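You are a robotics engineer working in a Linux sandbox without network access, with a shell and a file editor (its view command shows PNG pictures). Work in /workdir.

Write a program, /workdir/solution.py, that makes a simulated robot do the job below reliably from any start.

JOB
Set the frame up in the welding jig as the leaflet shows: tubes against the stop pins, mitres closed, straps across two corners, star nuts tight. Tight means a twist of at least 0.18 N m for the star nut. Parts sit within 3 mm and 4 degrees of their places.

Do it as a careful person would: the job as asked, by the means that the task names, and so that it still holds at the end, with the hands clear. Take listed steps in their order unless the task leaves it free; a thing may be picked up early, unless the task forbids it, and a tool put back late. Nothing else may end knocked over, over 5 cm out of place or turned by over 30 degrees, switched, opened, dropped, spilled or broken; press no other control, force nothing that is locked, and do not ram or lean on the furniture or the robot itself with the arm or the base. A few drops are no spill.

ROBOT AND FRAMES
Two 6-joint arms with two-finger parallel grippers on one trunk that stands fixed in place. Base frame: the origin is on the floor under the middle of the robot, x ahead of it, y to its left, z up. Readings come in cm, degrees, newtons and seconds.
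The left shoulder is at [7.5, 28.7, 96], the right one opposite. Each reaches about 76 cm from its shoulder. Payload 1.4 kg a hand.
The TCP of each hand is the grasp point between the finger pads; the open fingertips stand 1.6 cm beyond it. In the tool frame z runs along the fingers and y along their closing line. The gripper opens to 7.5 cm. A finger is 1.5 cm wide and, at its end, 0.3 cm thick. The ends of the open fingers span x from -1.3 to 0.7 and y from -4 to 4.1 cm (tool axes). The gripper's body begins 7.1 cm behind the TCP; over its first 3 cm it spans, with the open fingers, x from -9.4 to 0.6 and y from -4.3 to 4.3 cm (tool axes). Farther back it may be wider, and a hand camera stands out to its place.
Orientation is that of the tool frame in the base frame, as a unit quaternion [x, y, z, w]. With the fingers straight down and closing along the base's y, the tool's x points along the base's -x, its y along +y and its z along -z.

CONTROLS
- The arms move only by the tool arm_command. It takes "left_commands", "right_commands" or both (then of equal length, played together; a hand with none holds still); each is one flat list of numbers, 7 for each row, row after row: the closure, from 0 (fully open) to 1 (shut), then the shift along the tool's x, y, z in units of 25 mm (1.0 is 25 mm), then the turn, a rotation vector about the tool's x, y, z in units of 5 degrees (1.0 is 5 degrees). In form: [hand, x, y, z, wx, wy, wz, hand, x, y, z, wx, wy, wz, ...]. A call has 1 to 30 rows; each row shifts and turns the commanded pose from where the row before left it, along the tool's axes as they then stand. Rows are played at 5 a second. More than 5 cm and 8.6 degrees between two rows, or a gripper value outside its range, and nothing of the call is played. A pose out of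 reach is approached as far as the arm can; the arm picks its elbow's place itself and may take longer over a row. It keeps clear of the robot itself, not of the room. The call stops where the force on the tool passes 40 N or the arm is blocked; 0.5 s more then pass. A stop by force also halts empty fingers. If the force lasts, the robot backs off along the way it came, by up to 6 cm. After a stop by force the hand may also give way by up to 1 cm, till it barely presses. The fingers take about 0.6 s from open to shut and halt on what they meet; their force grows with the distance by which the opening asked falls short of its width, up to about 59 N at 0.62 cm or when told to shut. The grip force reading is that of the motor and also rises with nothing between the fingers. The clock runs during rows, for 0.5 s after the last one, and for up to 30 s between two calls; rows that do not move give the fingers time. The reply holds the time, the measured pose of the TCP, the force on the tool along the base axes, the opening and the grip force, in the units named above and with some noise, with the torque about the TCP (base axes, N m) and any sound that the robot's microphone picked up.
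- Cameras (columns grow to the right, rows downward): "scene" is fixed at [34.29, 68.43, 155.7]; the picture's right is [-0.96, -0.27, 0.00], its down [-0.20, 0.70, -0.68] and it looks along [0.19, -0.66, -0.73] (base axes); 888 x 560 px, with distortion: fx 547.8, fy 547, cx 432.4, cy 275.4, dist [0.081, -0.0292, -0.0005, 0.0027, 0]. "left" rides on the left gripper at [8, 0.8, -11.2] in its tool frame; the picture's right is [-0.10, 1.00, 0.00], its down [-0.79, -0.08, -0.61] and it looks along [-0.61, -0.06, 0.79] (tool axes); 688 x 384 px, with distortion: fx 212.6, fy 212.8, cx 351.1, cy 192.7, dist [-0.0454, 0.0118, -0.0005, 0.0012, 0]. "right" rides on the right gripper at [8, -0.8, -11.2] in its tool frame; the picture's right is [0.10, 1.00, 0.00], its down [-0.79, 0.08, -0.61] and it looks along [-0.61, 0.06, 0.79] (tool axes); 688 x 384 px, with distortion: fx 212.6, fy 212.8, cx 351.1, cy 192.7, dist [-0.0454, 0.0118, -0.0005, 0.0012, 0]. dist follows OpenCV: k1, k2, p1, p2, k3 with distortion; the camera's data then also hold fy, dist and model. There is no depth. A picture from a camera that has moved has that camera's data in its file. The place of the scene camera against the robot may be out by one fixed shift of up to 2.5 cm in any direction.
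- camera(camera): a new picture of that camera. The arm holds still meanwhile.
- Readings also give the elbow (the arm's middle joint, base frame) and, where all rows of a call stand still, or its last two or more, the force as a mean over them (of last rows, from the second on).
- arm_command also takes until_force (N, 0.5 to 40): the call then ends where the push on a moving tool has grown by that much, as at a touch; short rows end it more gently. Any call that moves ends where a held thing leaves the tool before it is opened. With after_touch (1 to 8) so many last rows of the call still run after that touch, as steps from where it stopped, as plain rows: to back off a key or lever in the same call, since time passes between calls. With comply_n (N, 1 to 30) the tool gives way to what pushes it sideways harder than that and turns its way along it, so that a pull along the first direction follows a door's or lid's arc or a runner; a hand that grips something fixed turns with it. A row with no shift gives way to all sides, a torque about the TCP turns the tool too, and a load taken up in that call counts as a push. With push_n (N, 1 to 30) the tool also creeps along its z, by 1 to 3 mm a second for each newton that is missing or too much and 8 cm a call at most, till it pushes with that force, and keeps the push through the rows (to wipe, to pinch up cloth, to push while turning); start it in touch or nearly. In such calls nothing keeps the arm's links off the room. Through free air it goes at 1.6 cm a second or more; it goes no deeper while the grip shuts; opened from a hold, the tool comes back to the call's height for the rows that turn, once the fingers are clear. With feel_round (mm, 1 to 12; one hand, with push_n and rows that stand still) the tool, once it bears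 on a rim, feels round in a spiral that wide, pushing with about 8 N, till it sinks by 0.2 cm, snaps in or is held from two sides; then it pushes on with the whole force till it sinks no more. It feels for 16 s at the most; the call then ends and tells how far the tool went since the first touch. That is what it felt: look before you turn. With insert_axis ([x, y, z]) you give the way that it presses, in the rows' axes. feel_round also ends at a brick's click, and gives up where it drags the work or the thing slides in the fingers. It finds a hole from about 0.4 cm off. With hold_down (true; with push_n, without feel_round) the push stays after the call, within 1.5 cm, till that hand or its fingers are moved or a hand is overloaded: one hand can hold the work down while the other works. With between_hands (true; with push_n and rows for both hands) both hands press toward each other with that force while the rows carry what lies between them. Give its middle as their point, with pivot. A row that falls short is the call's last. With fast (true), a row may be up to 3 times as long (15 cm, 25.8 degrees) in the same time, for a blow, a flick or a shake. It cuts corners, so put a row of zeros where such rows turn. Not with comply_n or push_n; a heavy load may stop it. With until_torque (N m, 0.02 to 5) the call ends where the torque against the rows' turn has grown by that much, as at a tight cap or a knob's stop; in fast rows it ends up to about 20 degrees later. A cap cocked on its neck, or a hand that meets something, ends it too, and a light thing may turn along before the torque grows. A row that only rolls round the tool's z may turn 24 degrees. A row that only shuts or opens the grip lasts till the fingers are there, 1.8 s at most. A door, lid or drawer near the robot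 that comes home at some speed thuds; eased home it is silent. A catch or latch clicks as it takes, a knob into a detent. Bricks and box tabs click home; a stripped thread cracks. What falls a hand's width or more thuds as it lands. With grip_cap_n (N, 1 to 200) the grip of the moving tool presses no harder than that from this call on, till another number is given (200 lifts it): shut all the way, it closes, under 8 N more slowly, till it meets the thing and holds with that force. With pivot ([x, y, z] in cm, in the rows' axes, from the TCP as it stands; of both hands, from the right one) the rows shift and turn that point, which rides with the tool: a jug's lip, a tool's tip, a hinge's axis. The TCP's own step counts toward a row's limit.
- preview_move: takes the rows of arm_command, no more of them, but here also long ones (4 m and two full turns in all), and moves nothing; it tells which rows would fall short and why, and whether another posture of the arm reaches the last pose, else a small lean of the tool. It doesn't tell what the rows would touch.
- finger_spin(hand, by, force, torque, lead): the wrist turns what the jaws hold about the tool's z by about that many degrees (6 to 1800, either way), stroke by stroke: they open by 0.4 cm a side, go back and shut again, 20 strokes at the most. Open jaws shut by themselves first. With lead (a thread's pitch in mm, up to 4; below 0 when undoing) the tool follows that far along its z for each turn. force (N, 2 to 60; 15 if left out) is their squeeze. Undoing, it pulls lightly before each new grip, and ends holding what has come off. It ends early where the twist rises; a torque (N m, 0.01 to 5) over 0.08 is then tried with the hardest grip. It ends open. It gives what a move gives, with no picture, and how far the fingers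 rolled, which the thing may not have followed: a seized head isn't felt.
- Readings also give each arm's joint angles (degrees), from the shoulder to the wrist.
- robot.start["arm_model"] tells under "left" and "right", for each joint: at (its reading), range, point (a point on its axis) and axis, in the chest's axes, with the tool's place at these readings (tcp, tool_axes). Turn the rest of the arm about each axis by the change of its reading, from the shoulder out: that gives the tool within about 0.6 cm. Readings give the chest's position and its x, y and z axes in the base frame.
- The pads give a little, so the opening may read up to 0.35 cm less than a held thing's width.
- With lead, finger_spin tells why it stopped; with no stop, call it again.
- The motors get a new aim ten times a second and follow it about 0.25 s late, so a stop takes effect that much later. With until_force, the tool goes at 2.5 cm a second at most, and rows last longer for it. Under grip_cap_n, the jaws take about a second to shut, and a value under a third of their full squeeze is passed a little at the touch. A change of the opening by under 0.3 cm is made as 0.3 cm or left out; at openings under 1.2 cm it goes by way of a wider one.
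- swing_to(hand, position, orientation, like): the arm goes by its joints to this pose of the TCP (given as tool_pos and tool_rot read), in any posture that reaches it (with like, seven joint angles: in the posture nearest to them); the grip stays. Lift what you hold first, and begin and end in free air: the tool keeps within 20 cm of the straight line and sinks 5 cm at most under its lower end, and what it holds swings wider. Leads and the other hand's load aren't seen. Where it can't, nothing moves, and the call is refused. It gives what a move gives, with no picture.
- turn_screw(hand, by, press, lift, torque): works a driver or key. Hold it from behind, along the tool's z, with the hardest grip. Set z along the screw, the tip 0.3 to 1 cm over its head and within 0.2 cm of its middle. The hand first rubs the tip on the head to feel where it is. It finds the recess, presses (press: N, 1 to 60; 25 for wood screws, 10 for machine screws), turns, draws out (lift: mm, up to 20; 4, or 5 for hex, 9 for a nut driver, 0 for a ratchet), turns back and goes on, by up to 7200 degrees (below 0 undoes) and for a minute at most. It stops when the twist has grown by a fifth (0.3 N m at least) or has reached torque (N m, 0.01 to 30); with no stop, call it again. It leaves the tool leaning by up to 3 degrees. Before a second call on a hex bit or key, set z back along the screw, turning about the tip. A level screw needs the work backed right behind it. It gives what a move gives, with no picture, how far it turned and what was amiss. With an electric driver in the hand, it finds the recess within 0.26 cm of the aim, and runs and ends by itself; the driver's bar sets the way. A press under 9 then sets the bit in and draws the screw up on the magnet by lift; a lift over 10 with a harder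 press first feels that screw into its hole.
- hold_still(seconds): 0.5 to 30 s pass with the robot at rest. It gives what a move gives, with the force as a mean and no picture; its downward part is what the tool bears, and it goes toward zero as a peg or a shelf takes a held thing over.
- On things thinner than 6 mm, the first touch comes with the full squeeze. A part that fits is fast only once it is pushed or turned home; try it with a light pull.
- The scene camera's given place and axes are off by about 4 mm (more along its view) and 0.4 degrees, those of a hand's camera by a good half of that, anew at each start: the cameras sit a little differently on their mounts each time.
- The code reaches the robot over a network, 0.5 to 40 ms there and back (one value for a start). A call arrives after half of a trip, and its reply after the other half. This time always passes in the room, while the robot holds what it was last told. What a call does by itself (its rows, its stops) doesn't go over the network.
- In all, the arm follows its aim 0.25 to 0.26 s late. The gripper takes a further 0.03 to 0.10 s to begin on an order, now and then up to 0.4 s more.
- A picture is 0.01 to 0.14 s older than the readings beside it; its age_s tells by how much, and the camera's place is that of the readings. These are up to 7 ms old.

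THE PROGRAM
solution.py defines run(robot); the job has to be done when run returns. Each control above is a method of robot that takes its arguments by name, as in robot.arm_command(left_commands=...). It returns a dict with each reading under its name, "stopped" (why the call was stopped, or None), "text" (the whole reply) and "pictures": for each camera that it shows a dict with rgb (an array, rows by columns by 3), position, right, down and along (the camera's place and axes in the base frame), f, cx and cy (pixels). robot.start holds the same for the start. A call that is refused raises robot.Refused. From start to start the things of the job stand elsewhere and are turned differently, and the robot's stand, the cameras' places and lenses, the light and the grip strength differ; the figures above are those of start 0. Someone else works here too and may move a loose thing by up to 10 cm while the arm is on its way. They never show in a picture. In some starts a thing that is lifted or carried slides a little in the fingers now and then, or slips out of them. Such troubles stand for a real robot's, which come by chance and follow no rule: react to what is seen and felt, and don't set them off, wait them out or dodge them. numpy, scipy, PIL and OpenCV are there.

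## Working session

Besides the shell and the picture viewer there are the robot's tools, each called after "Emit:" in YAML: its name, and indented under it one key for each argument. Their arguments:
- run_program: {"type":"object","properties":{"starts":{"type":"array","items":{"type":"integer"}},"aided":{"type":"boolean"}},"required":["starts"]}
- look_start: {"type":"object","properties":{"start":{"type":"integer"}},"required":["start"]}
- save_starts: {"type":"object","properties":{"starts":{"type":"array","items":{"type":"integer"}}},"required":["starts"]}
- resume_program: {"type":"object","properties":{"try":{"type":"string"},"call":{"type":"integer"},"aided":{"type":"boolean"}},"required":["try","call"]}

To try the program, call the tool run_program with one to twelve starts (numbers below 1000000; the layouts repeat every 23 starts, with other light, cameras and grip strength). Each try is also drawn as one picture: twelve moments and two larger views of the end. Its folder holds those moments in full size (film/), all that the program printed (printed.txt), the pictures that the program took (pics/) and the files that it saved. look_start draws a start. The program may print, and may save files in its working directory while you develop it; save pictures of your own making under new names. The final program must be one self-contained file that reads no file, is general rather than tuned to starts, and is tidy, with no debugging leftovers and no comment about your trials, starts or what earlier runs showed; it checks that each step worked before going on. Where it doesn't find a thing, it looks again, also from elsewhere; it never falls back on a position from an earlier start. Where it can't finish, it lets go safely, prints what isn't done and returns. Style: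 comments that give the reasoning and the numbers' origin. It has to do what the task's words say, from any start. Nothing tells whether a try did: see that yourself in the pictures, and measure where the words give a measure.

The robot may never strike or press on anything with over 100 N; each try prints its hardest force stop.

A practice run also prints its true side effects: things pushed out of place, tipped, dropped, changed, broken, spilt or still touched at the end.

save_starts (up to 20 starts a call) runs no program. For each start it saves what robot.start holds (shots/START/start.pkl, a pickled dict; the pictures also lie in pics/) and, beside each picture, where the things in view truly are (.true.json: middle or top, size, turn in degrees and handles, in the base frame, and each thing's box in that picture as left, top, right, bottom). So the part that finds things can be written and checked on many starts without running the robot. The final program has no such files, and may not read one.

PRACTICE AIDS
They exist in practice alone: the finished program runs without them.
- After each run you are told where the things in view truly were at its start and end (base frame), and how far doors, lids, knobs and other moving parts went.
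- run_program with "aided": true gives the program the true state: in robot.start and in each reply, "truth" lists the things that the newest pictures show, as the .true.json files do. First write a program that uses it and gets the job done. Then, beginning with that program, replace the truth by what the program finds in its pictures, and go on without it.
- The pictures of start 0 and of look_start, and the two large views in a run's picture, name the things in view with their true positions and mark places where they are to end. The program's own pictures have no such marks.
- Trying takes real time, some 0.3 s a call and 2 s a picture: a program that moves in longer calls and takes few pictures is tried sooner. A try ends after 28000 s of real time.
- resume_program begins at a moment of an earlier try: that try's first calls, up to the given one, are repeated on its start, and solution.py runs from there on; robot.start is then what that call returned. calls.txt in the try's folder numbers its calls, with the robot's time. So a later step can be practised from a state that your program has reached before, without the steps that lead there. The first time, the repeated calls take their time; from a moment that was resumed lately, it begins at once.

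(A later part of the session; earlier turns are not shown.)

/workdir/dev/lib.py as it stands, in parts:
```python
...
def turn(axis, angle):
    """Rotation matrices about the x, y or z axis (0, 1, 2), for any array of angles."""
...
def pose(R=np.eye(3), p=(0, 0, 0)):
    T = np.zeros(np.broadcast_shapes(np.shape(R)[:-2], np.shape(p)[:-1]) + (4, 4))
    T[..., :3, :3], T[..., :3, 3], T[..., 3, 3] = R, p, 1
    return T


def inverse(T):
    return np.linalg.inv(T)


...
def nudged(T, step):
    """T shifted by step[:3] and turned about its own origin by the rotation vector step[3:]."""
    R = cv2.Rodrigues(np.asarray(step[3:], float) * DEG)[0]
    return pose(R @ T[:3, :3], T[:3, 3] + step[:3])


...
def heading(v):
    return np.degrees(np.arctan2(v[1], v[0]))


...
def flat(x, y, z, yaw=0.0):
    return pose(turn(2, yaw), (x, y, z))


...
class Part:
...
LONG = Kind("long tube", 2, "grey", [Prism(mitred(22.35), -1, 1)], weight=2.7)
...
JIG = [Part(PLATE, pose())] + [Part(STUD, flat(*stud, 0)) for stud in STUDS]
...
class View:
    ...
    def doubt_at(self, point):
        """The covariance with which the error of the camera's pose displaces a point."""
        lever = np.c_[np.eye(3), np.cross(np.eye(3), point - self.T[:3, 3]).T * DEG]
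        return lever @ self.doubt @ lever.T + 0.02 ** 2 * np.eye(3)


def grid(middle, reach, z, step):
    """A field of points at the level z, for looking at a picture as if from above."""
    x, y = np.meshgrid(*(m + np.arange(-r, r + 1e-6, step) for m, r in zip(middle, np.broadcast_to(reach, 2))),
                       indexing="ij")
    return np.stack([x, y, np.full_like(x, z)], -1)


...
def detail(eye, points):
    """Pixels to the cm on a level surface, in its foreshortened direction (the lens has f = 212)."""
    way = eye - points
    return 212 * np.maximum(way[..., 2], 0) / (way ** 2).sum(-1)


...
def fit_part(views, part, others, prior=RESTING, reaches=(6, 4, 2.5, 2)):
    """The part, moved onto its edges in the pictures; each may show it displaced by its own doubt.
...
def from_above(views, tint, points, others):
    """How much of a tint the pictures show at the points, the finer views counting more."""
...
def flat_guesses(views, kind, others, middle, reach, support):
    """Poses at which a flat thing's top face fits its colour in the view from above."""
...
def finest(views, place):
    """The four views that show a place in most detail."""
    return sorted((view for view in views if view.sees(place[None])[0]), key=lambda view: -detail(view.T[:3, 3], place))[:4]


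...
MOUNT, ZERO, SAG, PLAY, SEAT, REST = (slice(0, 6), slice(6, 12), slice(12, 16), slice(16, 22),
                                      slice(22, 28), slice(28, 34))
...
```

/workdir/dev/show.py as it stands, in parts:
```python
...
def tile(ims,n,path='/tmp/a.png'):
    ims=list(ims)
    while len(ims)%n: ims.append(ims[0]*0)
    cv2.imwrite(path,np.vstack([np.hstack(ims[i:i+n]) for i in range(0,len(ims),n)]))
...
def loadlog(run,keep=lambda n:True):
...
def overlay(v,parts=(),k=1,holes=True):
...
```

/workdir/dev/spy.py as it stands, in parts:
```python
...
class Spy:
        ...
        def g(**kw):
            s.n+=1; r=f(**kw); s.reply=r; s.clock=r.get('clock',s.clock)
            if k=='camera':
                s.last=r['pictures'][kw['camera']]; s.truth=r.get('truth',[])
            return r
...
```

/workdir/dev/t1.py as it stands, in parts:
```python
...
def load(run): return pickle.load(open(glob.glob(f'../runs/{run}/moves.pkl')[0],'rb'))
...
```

```bash
cd /workdir/dev; cat > k2.py <<'E'
from show import *
import glob,json
for run in ('035_start0','035_start1','035_start2','035_start6','035_start8','035_start17'):
    n=min(int(f.split('snap')[1][:-4]) for f in glob.glob(f'/workdir/runs/{run}/snap*.pkl'))
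    d=pickle.load(open(f'/workdir/runs/{run}/snap{n}.pkl','rb'))
    seen=np.array([nudged(a['base'],a['errors'][MOUNT])[:3,3] for a in d['arms']]); given=np.array([a['mount'][:3,3] for a in d['arms']])
    R=turn(2,heading(seen[0]-seen[1])-heading(given[0]-given[1]))
    F=pose(R,seen.mean(0)-R@given.mean(0))
    print(run,n,'plate',inverse(F)[:3,3],round(heading(R[:,0]),1),'old',(d['arms'][0]['mount']@inverse(d['arms'][0]['base']))[:3,3],round(heading(d['arms'][0]['base'][:3,0]),1))
E
python3 k2.py; for s in 2 17; do grep -E "parts|picked|LEG|Trouble" ../runs/035_start$s/printed.txt | cut -c1-700 | head -14; done
```

```text
035_start0 38 plate [50.94  1.8  73.93] -1.7 old [52.49  0.11 74.  ] -2.6
035_start1 38 plate [49.78  5.04 74.34] 0.9 old [51.57  4.61 74.  ] -2.5
035_start2 64 plate [45.7  17.07 73.94] -1.9 old [46.98 16.18 74.  ] -2.7
035_start6 41 plate [46.59 18.9  74.14] 2.6 old [44.17 20.05 74.  ] 1.6
035_start8 38 plate [50.76  6.27 73.9 ] -0.8 old [51.86  5.43 74.  ] -4.8
035_start17 65 plate [44.87 21.79 74.06] -1.8 old [46.92 18.66 74.  ] 0.4
   picked out; missing ['long tube'] [39 86s cpu18]
   picked out; missing ['long tube'] [64 158s cpu21]
   parts [('pin ho', [7.0, -27.0, 1.0], 0.86), ('long t', [5.0, 33.0, 1.0], 0.95), ('short ', [-1.0, 18.0, 1.0], 0.94), ('short ', [-6.0, 38.0, 1.0], 0.92), ('strap', [-1.0, -26.0, 0.0], 0.91), ('strap', [-8.0, -21.0, 0.0], 0.91), ('star n', [-11.0, -30.0, 1.0], 0.63), ('star n', [-9.0, -40.0, 1.0], 0.59), ('stop p', [10.0, -40.0, 3.0], 0.75), ('stop p', [16.0, -16.0, 3.0], 0.8), ('stop p', [3.0, -49.0, 3.0], 0.7), ('stop p', [15.0, -30.0, 1.0], 0.62)]
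LEG [64 158s cpu23] R stop pin p0 t0 [  2.83 -48.67   3.19] lean0 j14 r2.2 [-7.5 -7.5  3.8] lean0 j10 r2.2 stop pin at (-7.5, -7.5)
LEG [85 196s cpu26] R stop pin p40 t0 [ 10.07 -40.4    3.19] lean40 j16 r2.2 [-7.5  7.5  3.8] lean40 j9 r2.2 stop pin at (-7.5, 7.5)
LEG [190 326s cpu30] L stop pin p40 t0 [ 16.22 -16.06   3.21] lean40 j8 r1.4 [ 2.5 12.5  3.8] lean40 j45 r1.4 stop pin at (2.5, 12.5)
LEG [210 365s cpu32] R stop pin p115 t0 [ 14.77 -30.11   1.21] lean29 j11 r2.2 [-18.55 -32.34   1.24] lean25 j24 r2.2 None
LEG [228 399s cpu33] L stop pin p-45 t0 [-18.38 -32.26   1.23] lean45 j31 r2.2 [-2.5 12.5  3.8] lean45 j36 r1.4 stop pin at (-2.5, 12.5)
LEG [249 442s cpu35] L short tube p0 t0 [-6.47 37.76  1.  ] lean0 j29 r2.2 [ 0.   10.25  3.6 ] lean0 j29 r0.2 left tube
   picked out; missing [] [275 488s cpu37]
LEG [275 488s cpu39] L long tube p0 t0 [ 4.53 33.41  1.01] lean0 j17 r2.2 [-5.25  0.    3.6 ] lean0 j48 r1.0 near tube
Trouble: no way was found to bring a long tube to its place
   picked out; missing [] [304 543s cpu42]
Trouble: no way was found to bring a long tube to its place
   picked out; missing ['long tube'] [38 87s cpu18]
   picked out; missing ['long tube'] [65 164s cpu21]
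   parts [('pin ho', [7.0, -29.0, 1.0], 0.8), ('long t', [3.0, 28.0, 1.0], 0.94), ('short ', [-7.0, 22.0, 1.0], 0.92), ('short ', [-7.0, 40.0, 1.0], 0.87), ('strap', [-7.0, -21.0, 1.0], 0.89), ('strap', [1.0, -19.0, 1.0], 0.87), ('star n', [-12.0, -32.0, 1.0], 0.64), ('star n', [-3.0, -29.0, 1.0], 0.61), ('stop p', [15.0, -40.0, 3.0], 0.7), ('stop p', [19.0, -24.0, 3.0], 0.71), ('stop p', [13.0, -18.0, 3.0], 0.78), ('stop p', [4.0, -45.0, 3.0], 0.65)]
LEG [65 164s cpu22] R stop pin p20 t0 [  3.58 -45.3    3.32] lean18 j17 r2.2 [-7.5 -7.5  3.8] lean20 j10 r2.2 stop pin at (-7.5, -7.5)
LEG [115 236s cpu25] L stop pin p30 t0 [ 13.21 -18.39   3.21] lean30 j9 r2.2 [ 2.5 12.5  3.8] lean30 j56 r2.2 stop pin at (2.5, 12.5)
LEG [135 274s cpu28] L stop pin p45 t0 [ 18.84 -23.83   3.2 ] lean45 j5 r2.2 [-2.5 12.5  3.8] lean45 j27 r1.4 stop pin at (-2.5, 12.5)
LEG [157 309s cpu31] R stop pin p25 t0 [ 14.71 -39.75   3.2 ] lean25 j10 r2.2 [ -7.5  -12.5    3.76] lean25 j21 r1.4 None
Trouble: the stop pin is not where it should be
   picked out; missing ['long tube'] [169 337s cpu32]
   picked out; missing ['long tube'] [175 349s cpu33]
   picked out; missing ['long tube'] [187 371s cpu35]
   picked out; missing ['long tube'] [217 441s cpu40]
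LEG [217 441s cpu43] R stop pin p-45 t0 [ 18.87 -35.57   1.22] lean44 j13 r2.2 [ -7.5  -12.5    3.76] lean45 j16 r1.0 None
LEG [243 491s cpu44] L stop pin p0 t0 [ -7.37 -12.5    3.75] lean0 j32 r1.4 [-7.5  7.5  3.8] lean0 j52 r1.4 stop pin at (-7.5, 7.5)
```

```bash
cd /workdir/dev; cat > k3.py <<'E'
from show import *
import sys
run,last,name=sys.argv[1],int(sys.argv[2]),sys.argv[3]; V=loadlog(run,lambda n:n<=last)
o=np.array(eval(sys.argv[4])+(74,))
T={tuple(t['centre']):t for v in V for t in v.e['truth'] if t['name']==name}
print([(c,t['yaw']) for c,t in T.items()])
c=max(T,key=lambda c:c[0]+c[1]); t=T[c]; p=np.array(c)-o
best=finest(V,p); ims=[]
for flip in (0,180):
    f=fit_part(best,Part(LONG,flat(*p,t['yaw']+flip)),JIG); print(flip,f.place-p,f.share,f.worst,f.seen)
    if flip==0 or f.fit>g.fit: g=f
for v in best: ims.append(overlay(v,[g],1,False)); print(v.n,detail(v.T[:3,3],p).round(1),np.sqrt(np.diag(v.doubt_at(p))))
pts=grid(p[:2],16,2,0.25); a=from_above(V,'grey',pts,[]); a=cv2.resize((a*255).astype(np.uint8)[::-1,::-1],(384,384)); ims.append(np.pad(np.dstack([a]*3),((0,0),(0,304),(0,0))))
print([(T[:3,3],heading(T[:3,0]).round()) for T,_ in flat_guesses(V,LONG,JIG,(5,0),(27,58),0)])
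tile(ims,2)
E
python3 k3.py 035_start2 64 "long mitred tube" "(46,15.5)"
```

```text
[((60.5, 48.5, 75.0), -62.0), ((50.6, 48.9, 75.0), 96.0)]
0 [ 0.01 -0.15  0.01] 0.8235891340761183 0.1307516117616685 340
180 [-0.05 -0.02  0.01] 0.9499850000721126 0.815148942154353 340
19 6.5 [0.05 0.06 0.1 ]
58 6.0 [0.04 0.04 0.08]
15 5.4 [0.04 0.06 0.09]
62 4.5 [0.04 0.06 0.07]
[(array([ 4.5, 33.5,  1. ]), np.float64(-84.0)), (array([ 4.5, 33.5,  1. ]), np.float64(96.0)), (array([-21.25, -48.  ,   1.  ]), np.float64(-92.0)), (array([-21.25, -48.  ,   1.  ]), np.float64(88.0)), (array([-21.  ,  48.25,   1.  ]), np.float64(-88.0)), (array([-21.  ,  48.25,   1.  ]), np.float64(92.0))]
```

View /tmp/a.png

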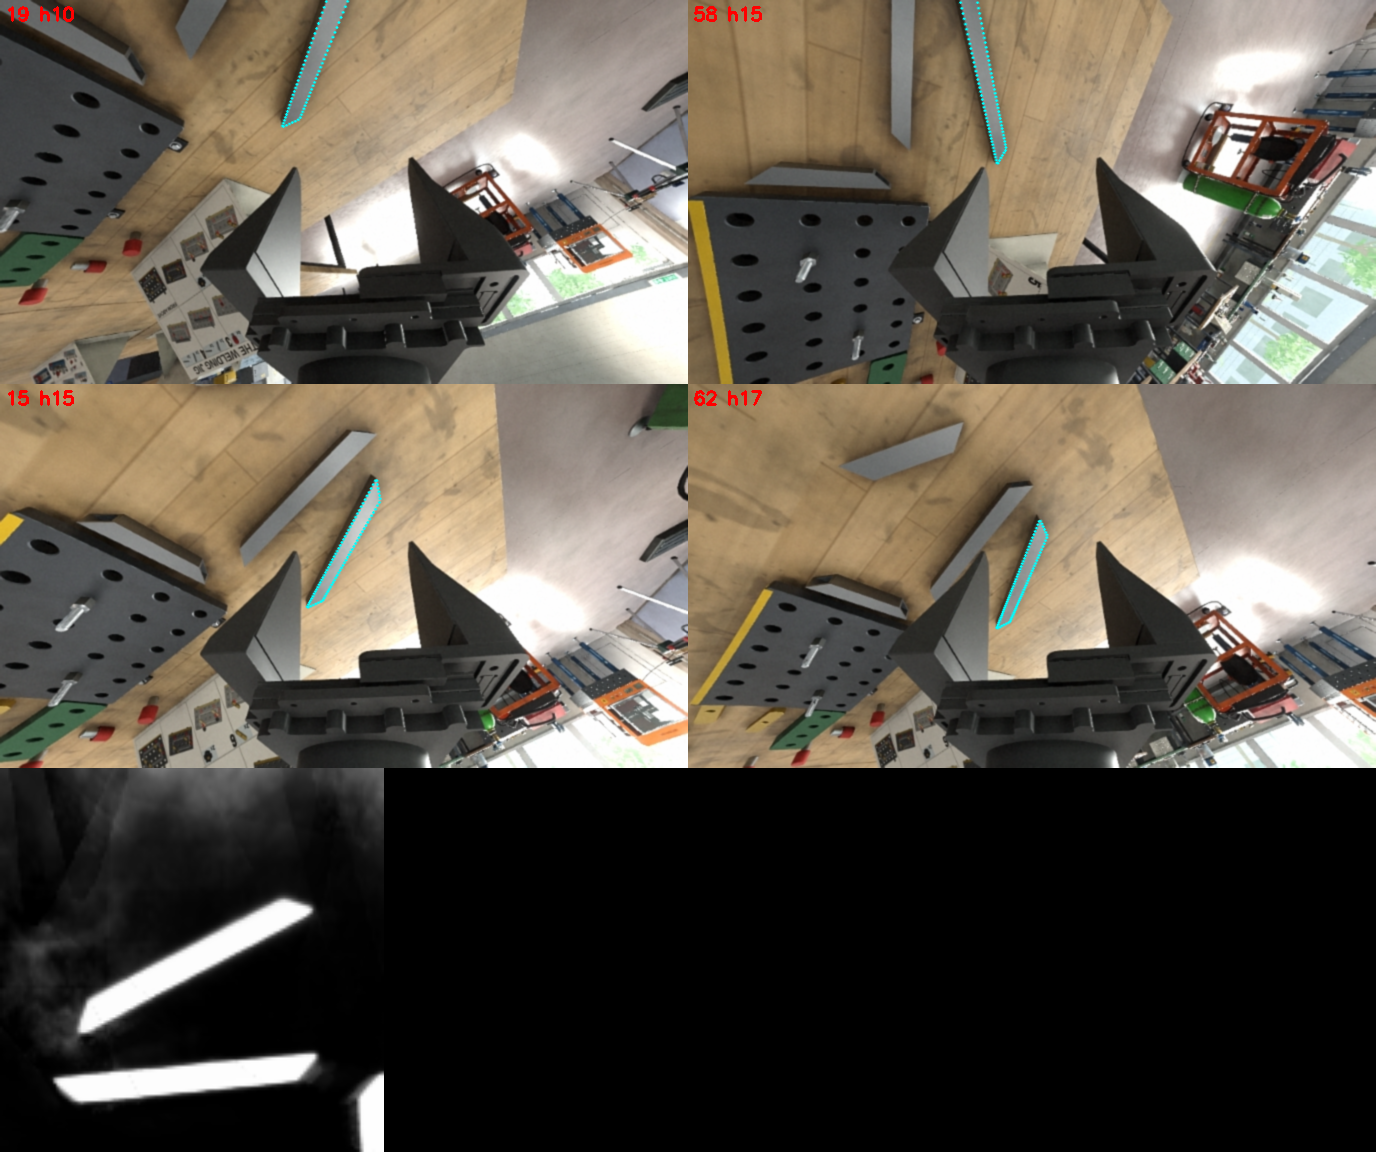

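```bash
cd /workdir; grep -n -A32 "LEG \[54" runs/035_start1/printed.txt | cut -c1-200 | head -42; echo; grep -n -B8 -A3 "left the tool" runs/035_start6/printed.txt | cut -c1-220 | head -30; grep -c peck runs/035_start2/printed.txt; grep -A60 "LEG \[85" runs/035_start2/printed.txt | grep -E "peck|inspect|true" | cut -c1-120 | head -24
```

```text
16:LEG [54 130s cpu20] R stop pin p25 t0 [  8.92 -35.41   3.52] lean22 j17 r1.4 [-7.5  7.5  3.8] lean25 j10 r2.2 stop pin at (-7.5, 7.5)
17-   sight stop pin [-0.03 -0.04  0.    0.03 -0.03 -0.  ] 0.0 0.8 0.7 51
18-   at grip [-0.11  0.05 -0.1   0.01  0.45  0.06]
19-   gripped [-0.01  0.03 -0.09  0.04  0.22  0.03] 2.4 53.0
20-   lifted [ 0.21 -0.05 -0.27  0.05 -0.34 -0.16]
21-   inspect [-0.13 -0.   -0.03  0.05 -0.03 -0.02] 0.47 0.46 40 2.4
22-       true-belief [-0.17  0.11  0.17] tilt 1 vs 3
23-   inspect [-0.15  0.   -0.04  0.03 -0.18 -0.02] 0.39 0.42 40 2.4
24-       true-belief [-0.09 -0.06  0.1 ] tilt 3 vs 0
25-   [66] above tip [ 0.01 -0.02  2.51] rot [-0.26 -0.1  -0.07] F [-1.3 -0.5 -0.9] M [-0.01 -0.01 -0.01] open 2.4 
26-   [67] peck tip [0.28 0.31 1.87] rot [ 0.83 -0.35  0.04] F [-0.1  0.1  1.1] M [-0.02  0.02 -0.03] open 2.4 
27-   [76] above tip [0.13 0.2  2.74] rot [ 0.38 -0.12  0.03] F [-1.1 -3.8 -1.3] M [ 0.03 -0.01 -0.04] open 2.4 
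28-   [77] peck tip [0.09 0.32 1.87] rot [ 0.56 -0.43  0.15] F [ 1.1 -0.2 -0.6] M [-0.01  0.03 -0.02] open 2.4 
29-   inspect [-0.13 -0.   -0.04  0.    0.1  -0.  ] 0.44 0.39 40 2.4
30-       true-belief [0.03 0.01 0.08] tilt 4 vs 0
31-   [86] above tip [-0.07 -0.05  2.44] rot [-0.12  0.01 -0.03] F [ 0.2  1.5 -1.3] M [-0.01  0.04 -0.03] open 2.4 
32-   [87] peck tip [0.03 0.33 1.91] rot [ 0.62 -0.13  0.15] F [-1.6 -2.2 -0.6] M [0.02 0.02 0.01] open 2.4 
33-   [92] above tip [0.11 0.02 2.51] rot [0.06 0.08 0.08] F [ 0.1 -0.4 -1.2] M [ 0.01 -0.02  0.02] open 2.4 
34-   [93] peck tip [0.36 0.36 1.96] rot [ 0.72 -0.68  0.11] F [-0.9 -0.7 -1. ] M [0.03 0.   0.01] open 2.4 
35-   [100] above tip [0.09 0.16 2.66] rot [-0.04 -0.17  0.07] F [ 0.7  0.9 -1.6] M [-0.01  0.03 -0.01] open 2.4 
36-   [101] peck tip [-0.03  0.    1.21] rot [-0.11  0.23 -0.  ] F [ 1.2  0.6 -2.1] M [-0.03  0.02  0.  ] open 2.4 
37-   [102] seat tip [ 0.04 -0.01  0.66] rot [ 0.13  0.24 -0.16] F [-0.6  1.5  3.3] M [-0.18  0.15 -0.04] open 2.4 
38-   [103] seat tip [-0.   -0.02  0.59] rot [ 0.26  0.02 -0.05] F [-2.1 -1.5  2.2] M [-0.04  0.04  0.01] open 2.4 
39-   [104] seat tip [ 0.05 -0.07  0.47] rot [ 0.22  0.07 -0.14] F [-4.3 -4.4  3.8] M [-0.09  0.06 -0.05] open 2.4 
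40-   [105] seat tip [ 0.06 -0.05  0.41] rot [ 0.16 -0.02 -0.13] F [-3.4 -3.4  6.4] M [-0.17  0.14 -0.03] open 2.4 
41-Trouble: the stop pin does not come to rest where it should
42-RECOVER [105 196s cpu20]
43-Trouble: there is no spot to put the stop pin down
44-RECOVER [105 196s cpu21]
45-Trouble: there is no spot to put the stop pin down
46-RECOVER [105 196s cpu21]
47-Trouble: there is no spot to put the stop pin down
48-RECOVER [105 196s cpu22]

73-   sight stop pin [ 0.13  0.11 -0.01  0.03  0.02 -1.2 ] -0.01 0.7 0.67 84
74-LEG [170 394s cpu61] L stop pin p-40 t0 [-13.32 -25.25   1.23] lean50 j43 r2.2 [ 2.5 12.5  3.8] lean40 j13 r2.2 stop pin at (2.5, 12.5)
75-   sight stop pin [-0.05 -0.19  0.01  0.02  0.01  0.63] 0.1 0.74 0.75 53
76-   at grip [ 0.07  0.05  0.12 -0.12 -0.05  0.17]
77-   gripped [ 0.04 -0.01  0.12 -0.05 -0.1   0.13] 2.38 51.0
78-   lifted [ 0.01 -0.07 -0.03 -0.33 -0.3  -0.21]
79-   inspect [0.02 0.01 0.03 0.02 0.39 0.02] 0.77 0.76 26 2.38
80-       true-belief [-0.11  0.23  0.02] tilt 90 vs 90
81:Trouble: the left arm was stopped in row 30 (left hand): the held thing left the tool; the commanded pose is now the measured one
82-RECOVER [182 426s cpu61]
83-   review stop pin [-7.56 -7.49  3.8 ] [ 0.04 -0.04 -0.    0.    0.04  0.  ] 0.84 102
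84-   review stop pin [-7.51  7.46  3.8 ] [-0.03  0.07 -0.01 -0.09  0.08  0.  ] 0.72 148
23
   inspect [ 0.   -0.    0.   -0.01 -0.22  0.01] 0.42 0.5 47 2.39
       true-belief [-0.09  0.09  0.01] tilt 0 vs 0
   inspect [-0.01  0.01  0.01 -0.06 -0.28  0.05] 0.54 0.62 47 2.39
       true-belief [ 0.    0.06 -0.09] tilt 0 vs 0
   [103] peck tip [0.01 0.03 1.86] rot [ 0.15  0.11 -0.05] F [-1.8 -0.5  0.7] M [-0.07  0.03 -0.01] open 2.39 
   [110] peck tip [0.26 0.38 2.04] rot [ 1.02 -0.48 -0.17] F [-0.9 -0.8  0.2] M [-0.03  0.    0.02] open 2.39 
   inspect [ 0.03  0.01 -0.   -0.1   0.07  0.08] 0.55 0.62 46 2.39
       true-belief [ 0.05  0.08 -0.02] tilt 1 vs 1
   [120] peck tip [-0.03  0.09  1.89] rot [0.4  0.03 0.02] F [-1.6 -2.3  0.1] M [ 0.01  0.   -0.01] open 2.39 
   [124] peck tip [0.14 0.03 1.96] rot [ 0.17 -0.06 -0.06] F [-1.2 -2.6  2.7] M [-0.08  0.03  0.02] open 2.39 
   [130] peck tip [0.24 0.63 2.03] rot [ 1.09 -0.7   0.21] F [ 0.4  0.  -1.2] M [ 0.04  0.   -0.01] open 2.39 
   inspect [ 0.03  0.01 -0.01 -0.07  0.14  0.06] 0.44 0.42 46 2.39
       true-belief [ 0.04  0.07 -0.02] tilt 0 vs 1
   [136] peck tip [-0.02  0.01  1.89] rot [-0.04 -0.11 -0.08] F [-1.2 -2.3 -1.3] M [-0.02  0.   -0.03] open 2.39 
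   [140] peck tip [-0.05  0.26  2.01] rot [ 0.55 -0.41  0.09] F [ 0.  -1.2 -1.4] M [ 0.05 -0.01 -0.01] open 2.39 
   [149] peck tip [ 0.03 -0.01  1.84] rot [ 0.27 -0.26 -0.14] F [-1.5 -1.2 -0.5] M [-0.02  0.    0.  ] open 2.39 
   inspect [ 0.05  0.02 -0.01 -0.06  0.25  0.05] 0.48 0.58 46 2.39
       true-belief [ 0.1   0.12 -0.04] tilt 1 vs 1
   [153] peck tip [0.13 0.04 1.97] rot [ 0.35 -0.1  -0.08] F [-1.3 -2.   0.6] M [0.   0.02 0.  ] open 2.39 
   [156] peck tip [ 0.   -0.06  1.77] rot [-0.04  0.11  0.02] F [-2.  -3.9  2.1] M [-0.08  0.02  0.02] open 2.39 
   [161] peck tip [0.56 0.38 2.08] rot [ 1.08 -0.7  -0.05] F [-1.   1.4 -0.5] M [ 0.    0.01 -0.03] open 2.39 
   inspect [ 0.    0.01 -0.   -0.11 -0.18  0.09] 0.49 0.49 46 2.39
       true-belief [ 0.05  0.04 -0.01] tilt 0 vs 0
   [166] peck tip [0.17 0.1  1.99] rot [-0.06  0.15 -0.04] F [-1.4 -3.5  3.1] M [-0.06 -0.01  0.02] open 2.39 
```

```bash
cd /workdir; python3 - <<'E'
import pickle,json,glob,numpy as np
for s in range(23):
    seen={}
    for f in glob.glob(f'shots/{s}/pics/*.true.json'):
        d=json.load(open(f)); d=d if isinstance(d,list) else d.get('things',d)
        for t in d:
            if isinstance(t,dict) and ('pin' in t['name']): seen[tuple(t.get('centre',t.get('middle')))]=t
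    print(s,[(('H' if 'holder' in t['name'] else ''),*np.round(c).astype(int).tolist()[:2],c[2],t.get('tilt')) for c,t in seen.items() if 'holder' in t['name'] or t.get('tilt')])
E
```

```text
0 []
1 [('', 56, -14, 75.2, 90), ('H', 60, -27, 75.2, 0)]
2 [('', 60, -14, 75.2, 90), ('H', 53, -11, 75.2, 0)]
3 [('H', 54, -18, 75.2, 0)]
4 [('', 61, -17, 75.2, 90)]
5 [('H', 54, -18, 75.2, 0)]
6 [('', 60, 4, 75.2, 90), ('', 62, 0, 75.2, 90)]
7 [('', 58, 4, 76.2, 35)]
8 [('', 53, -13, 75.2, 90), ('', 52, -18, 75.2, 90)]
9 [('H', 54, -8, 75.2, 0)]
10 [('H', 54, -18, 75.2, 0)]
11 []
12 [('H', 54, -18, 75.2, 0)]
13 [('', 49, -7, 75.2, 90), ('H', 58, -14, 75.2, 0)]
14 [('H', 54, -8, 75.2, 0)]
15 [('H', 48, -6, 75.2, 0)]
16 []
17 []
18 [('H', 59, -18, 75.2, 0)]
19 [('H', 54, -13, 75.2, 0)]
20 [('', 54, -6, 76.3, 27), ('H', 54, -18, 75.2, 0)]
21 []
22 [('', 50, -10, 75.2, 90)]
```

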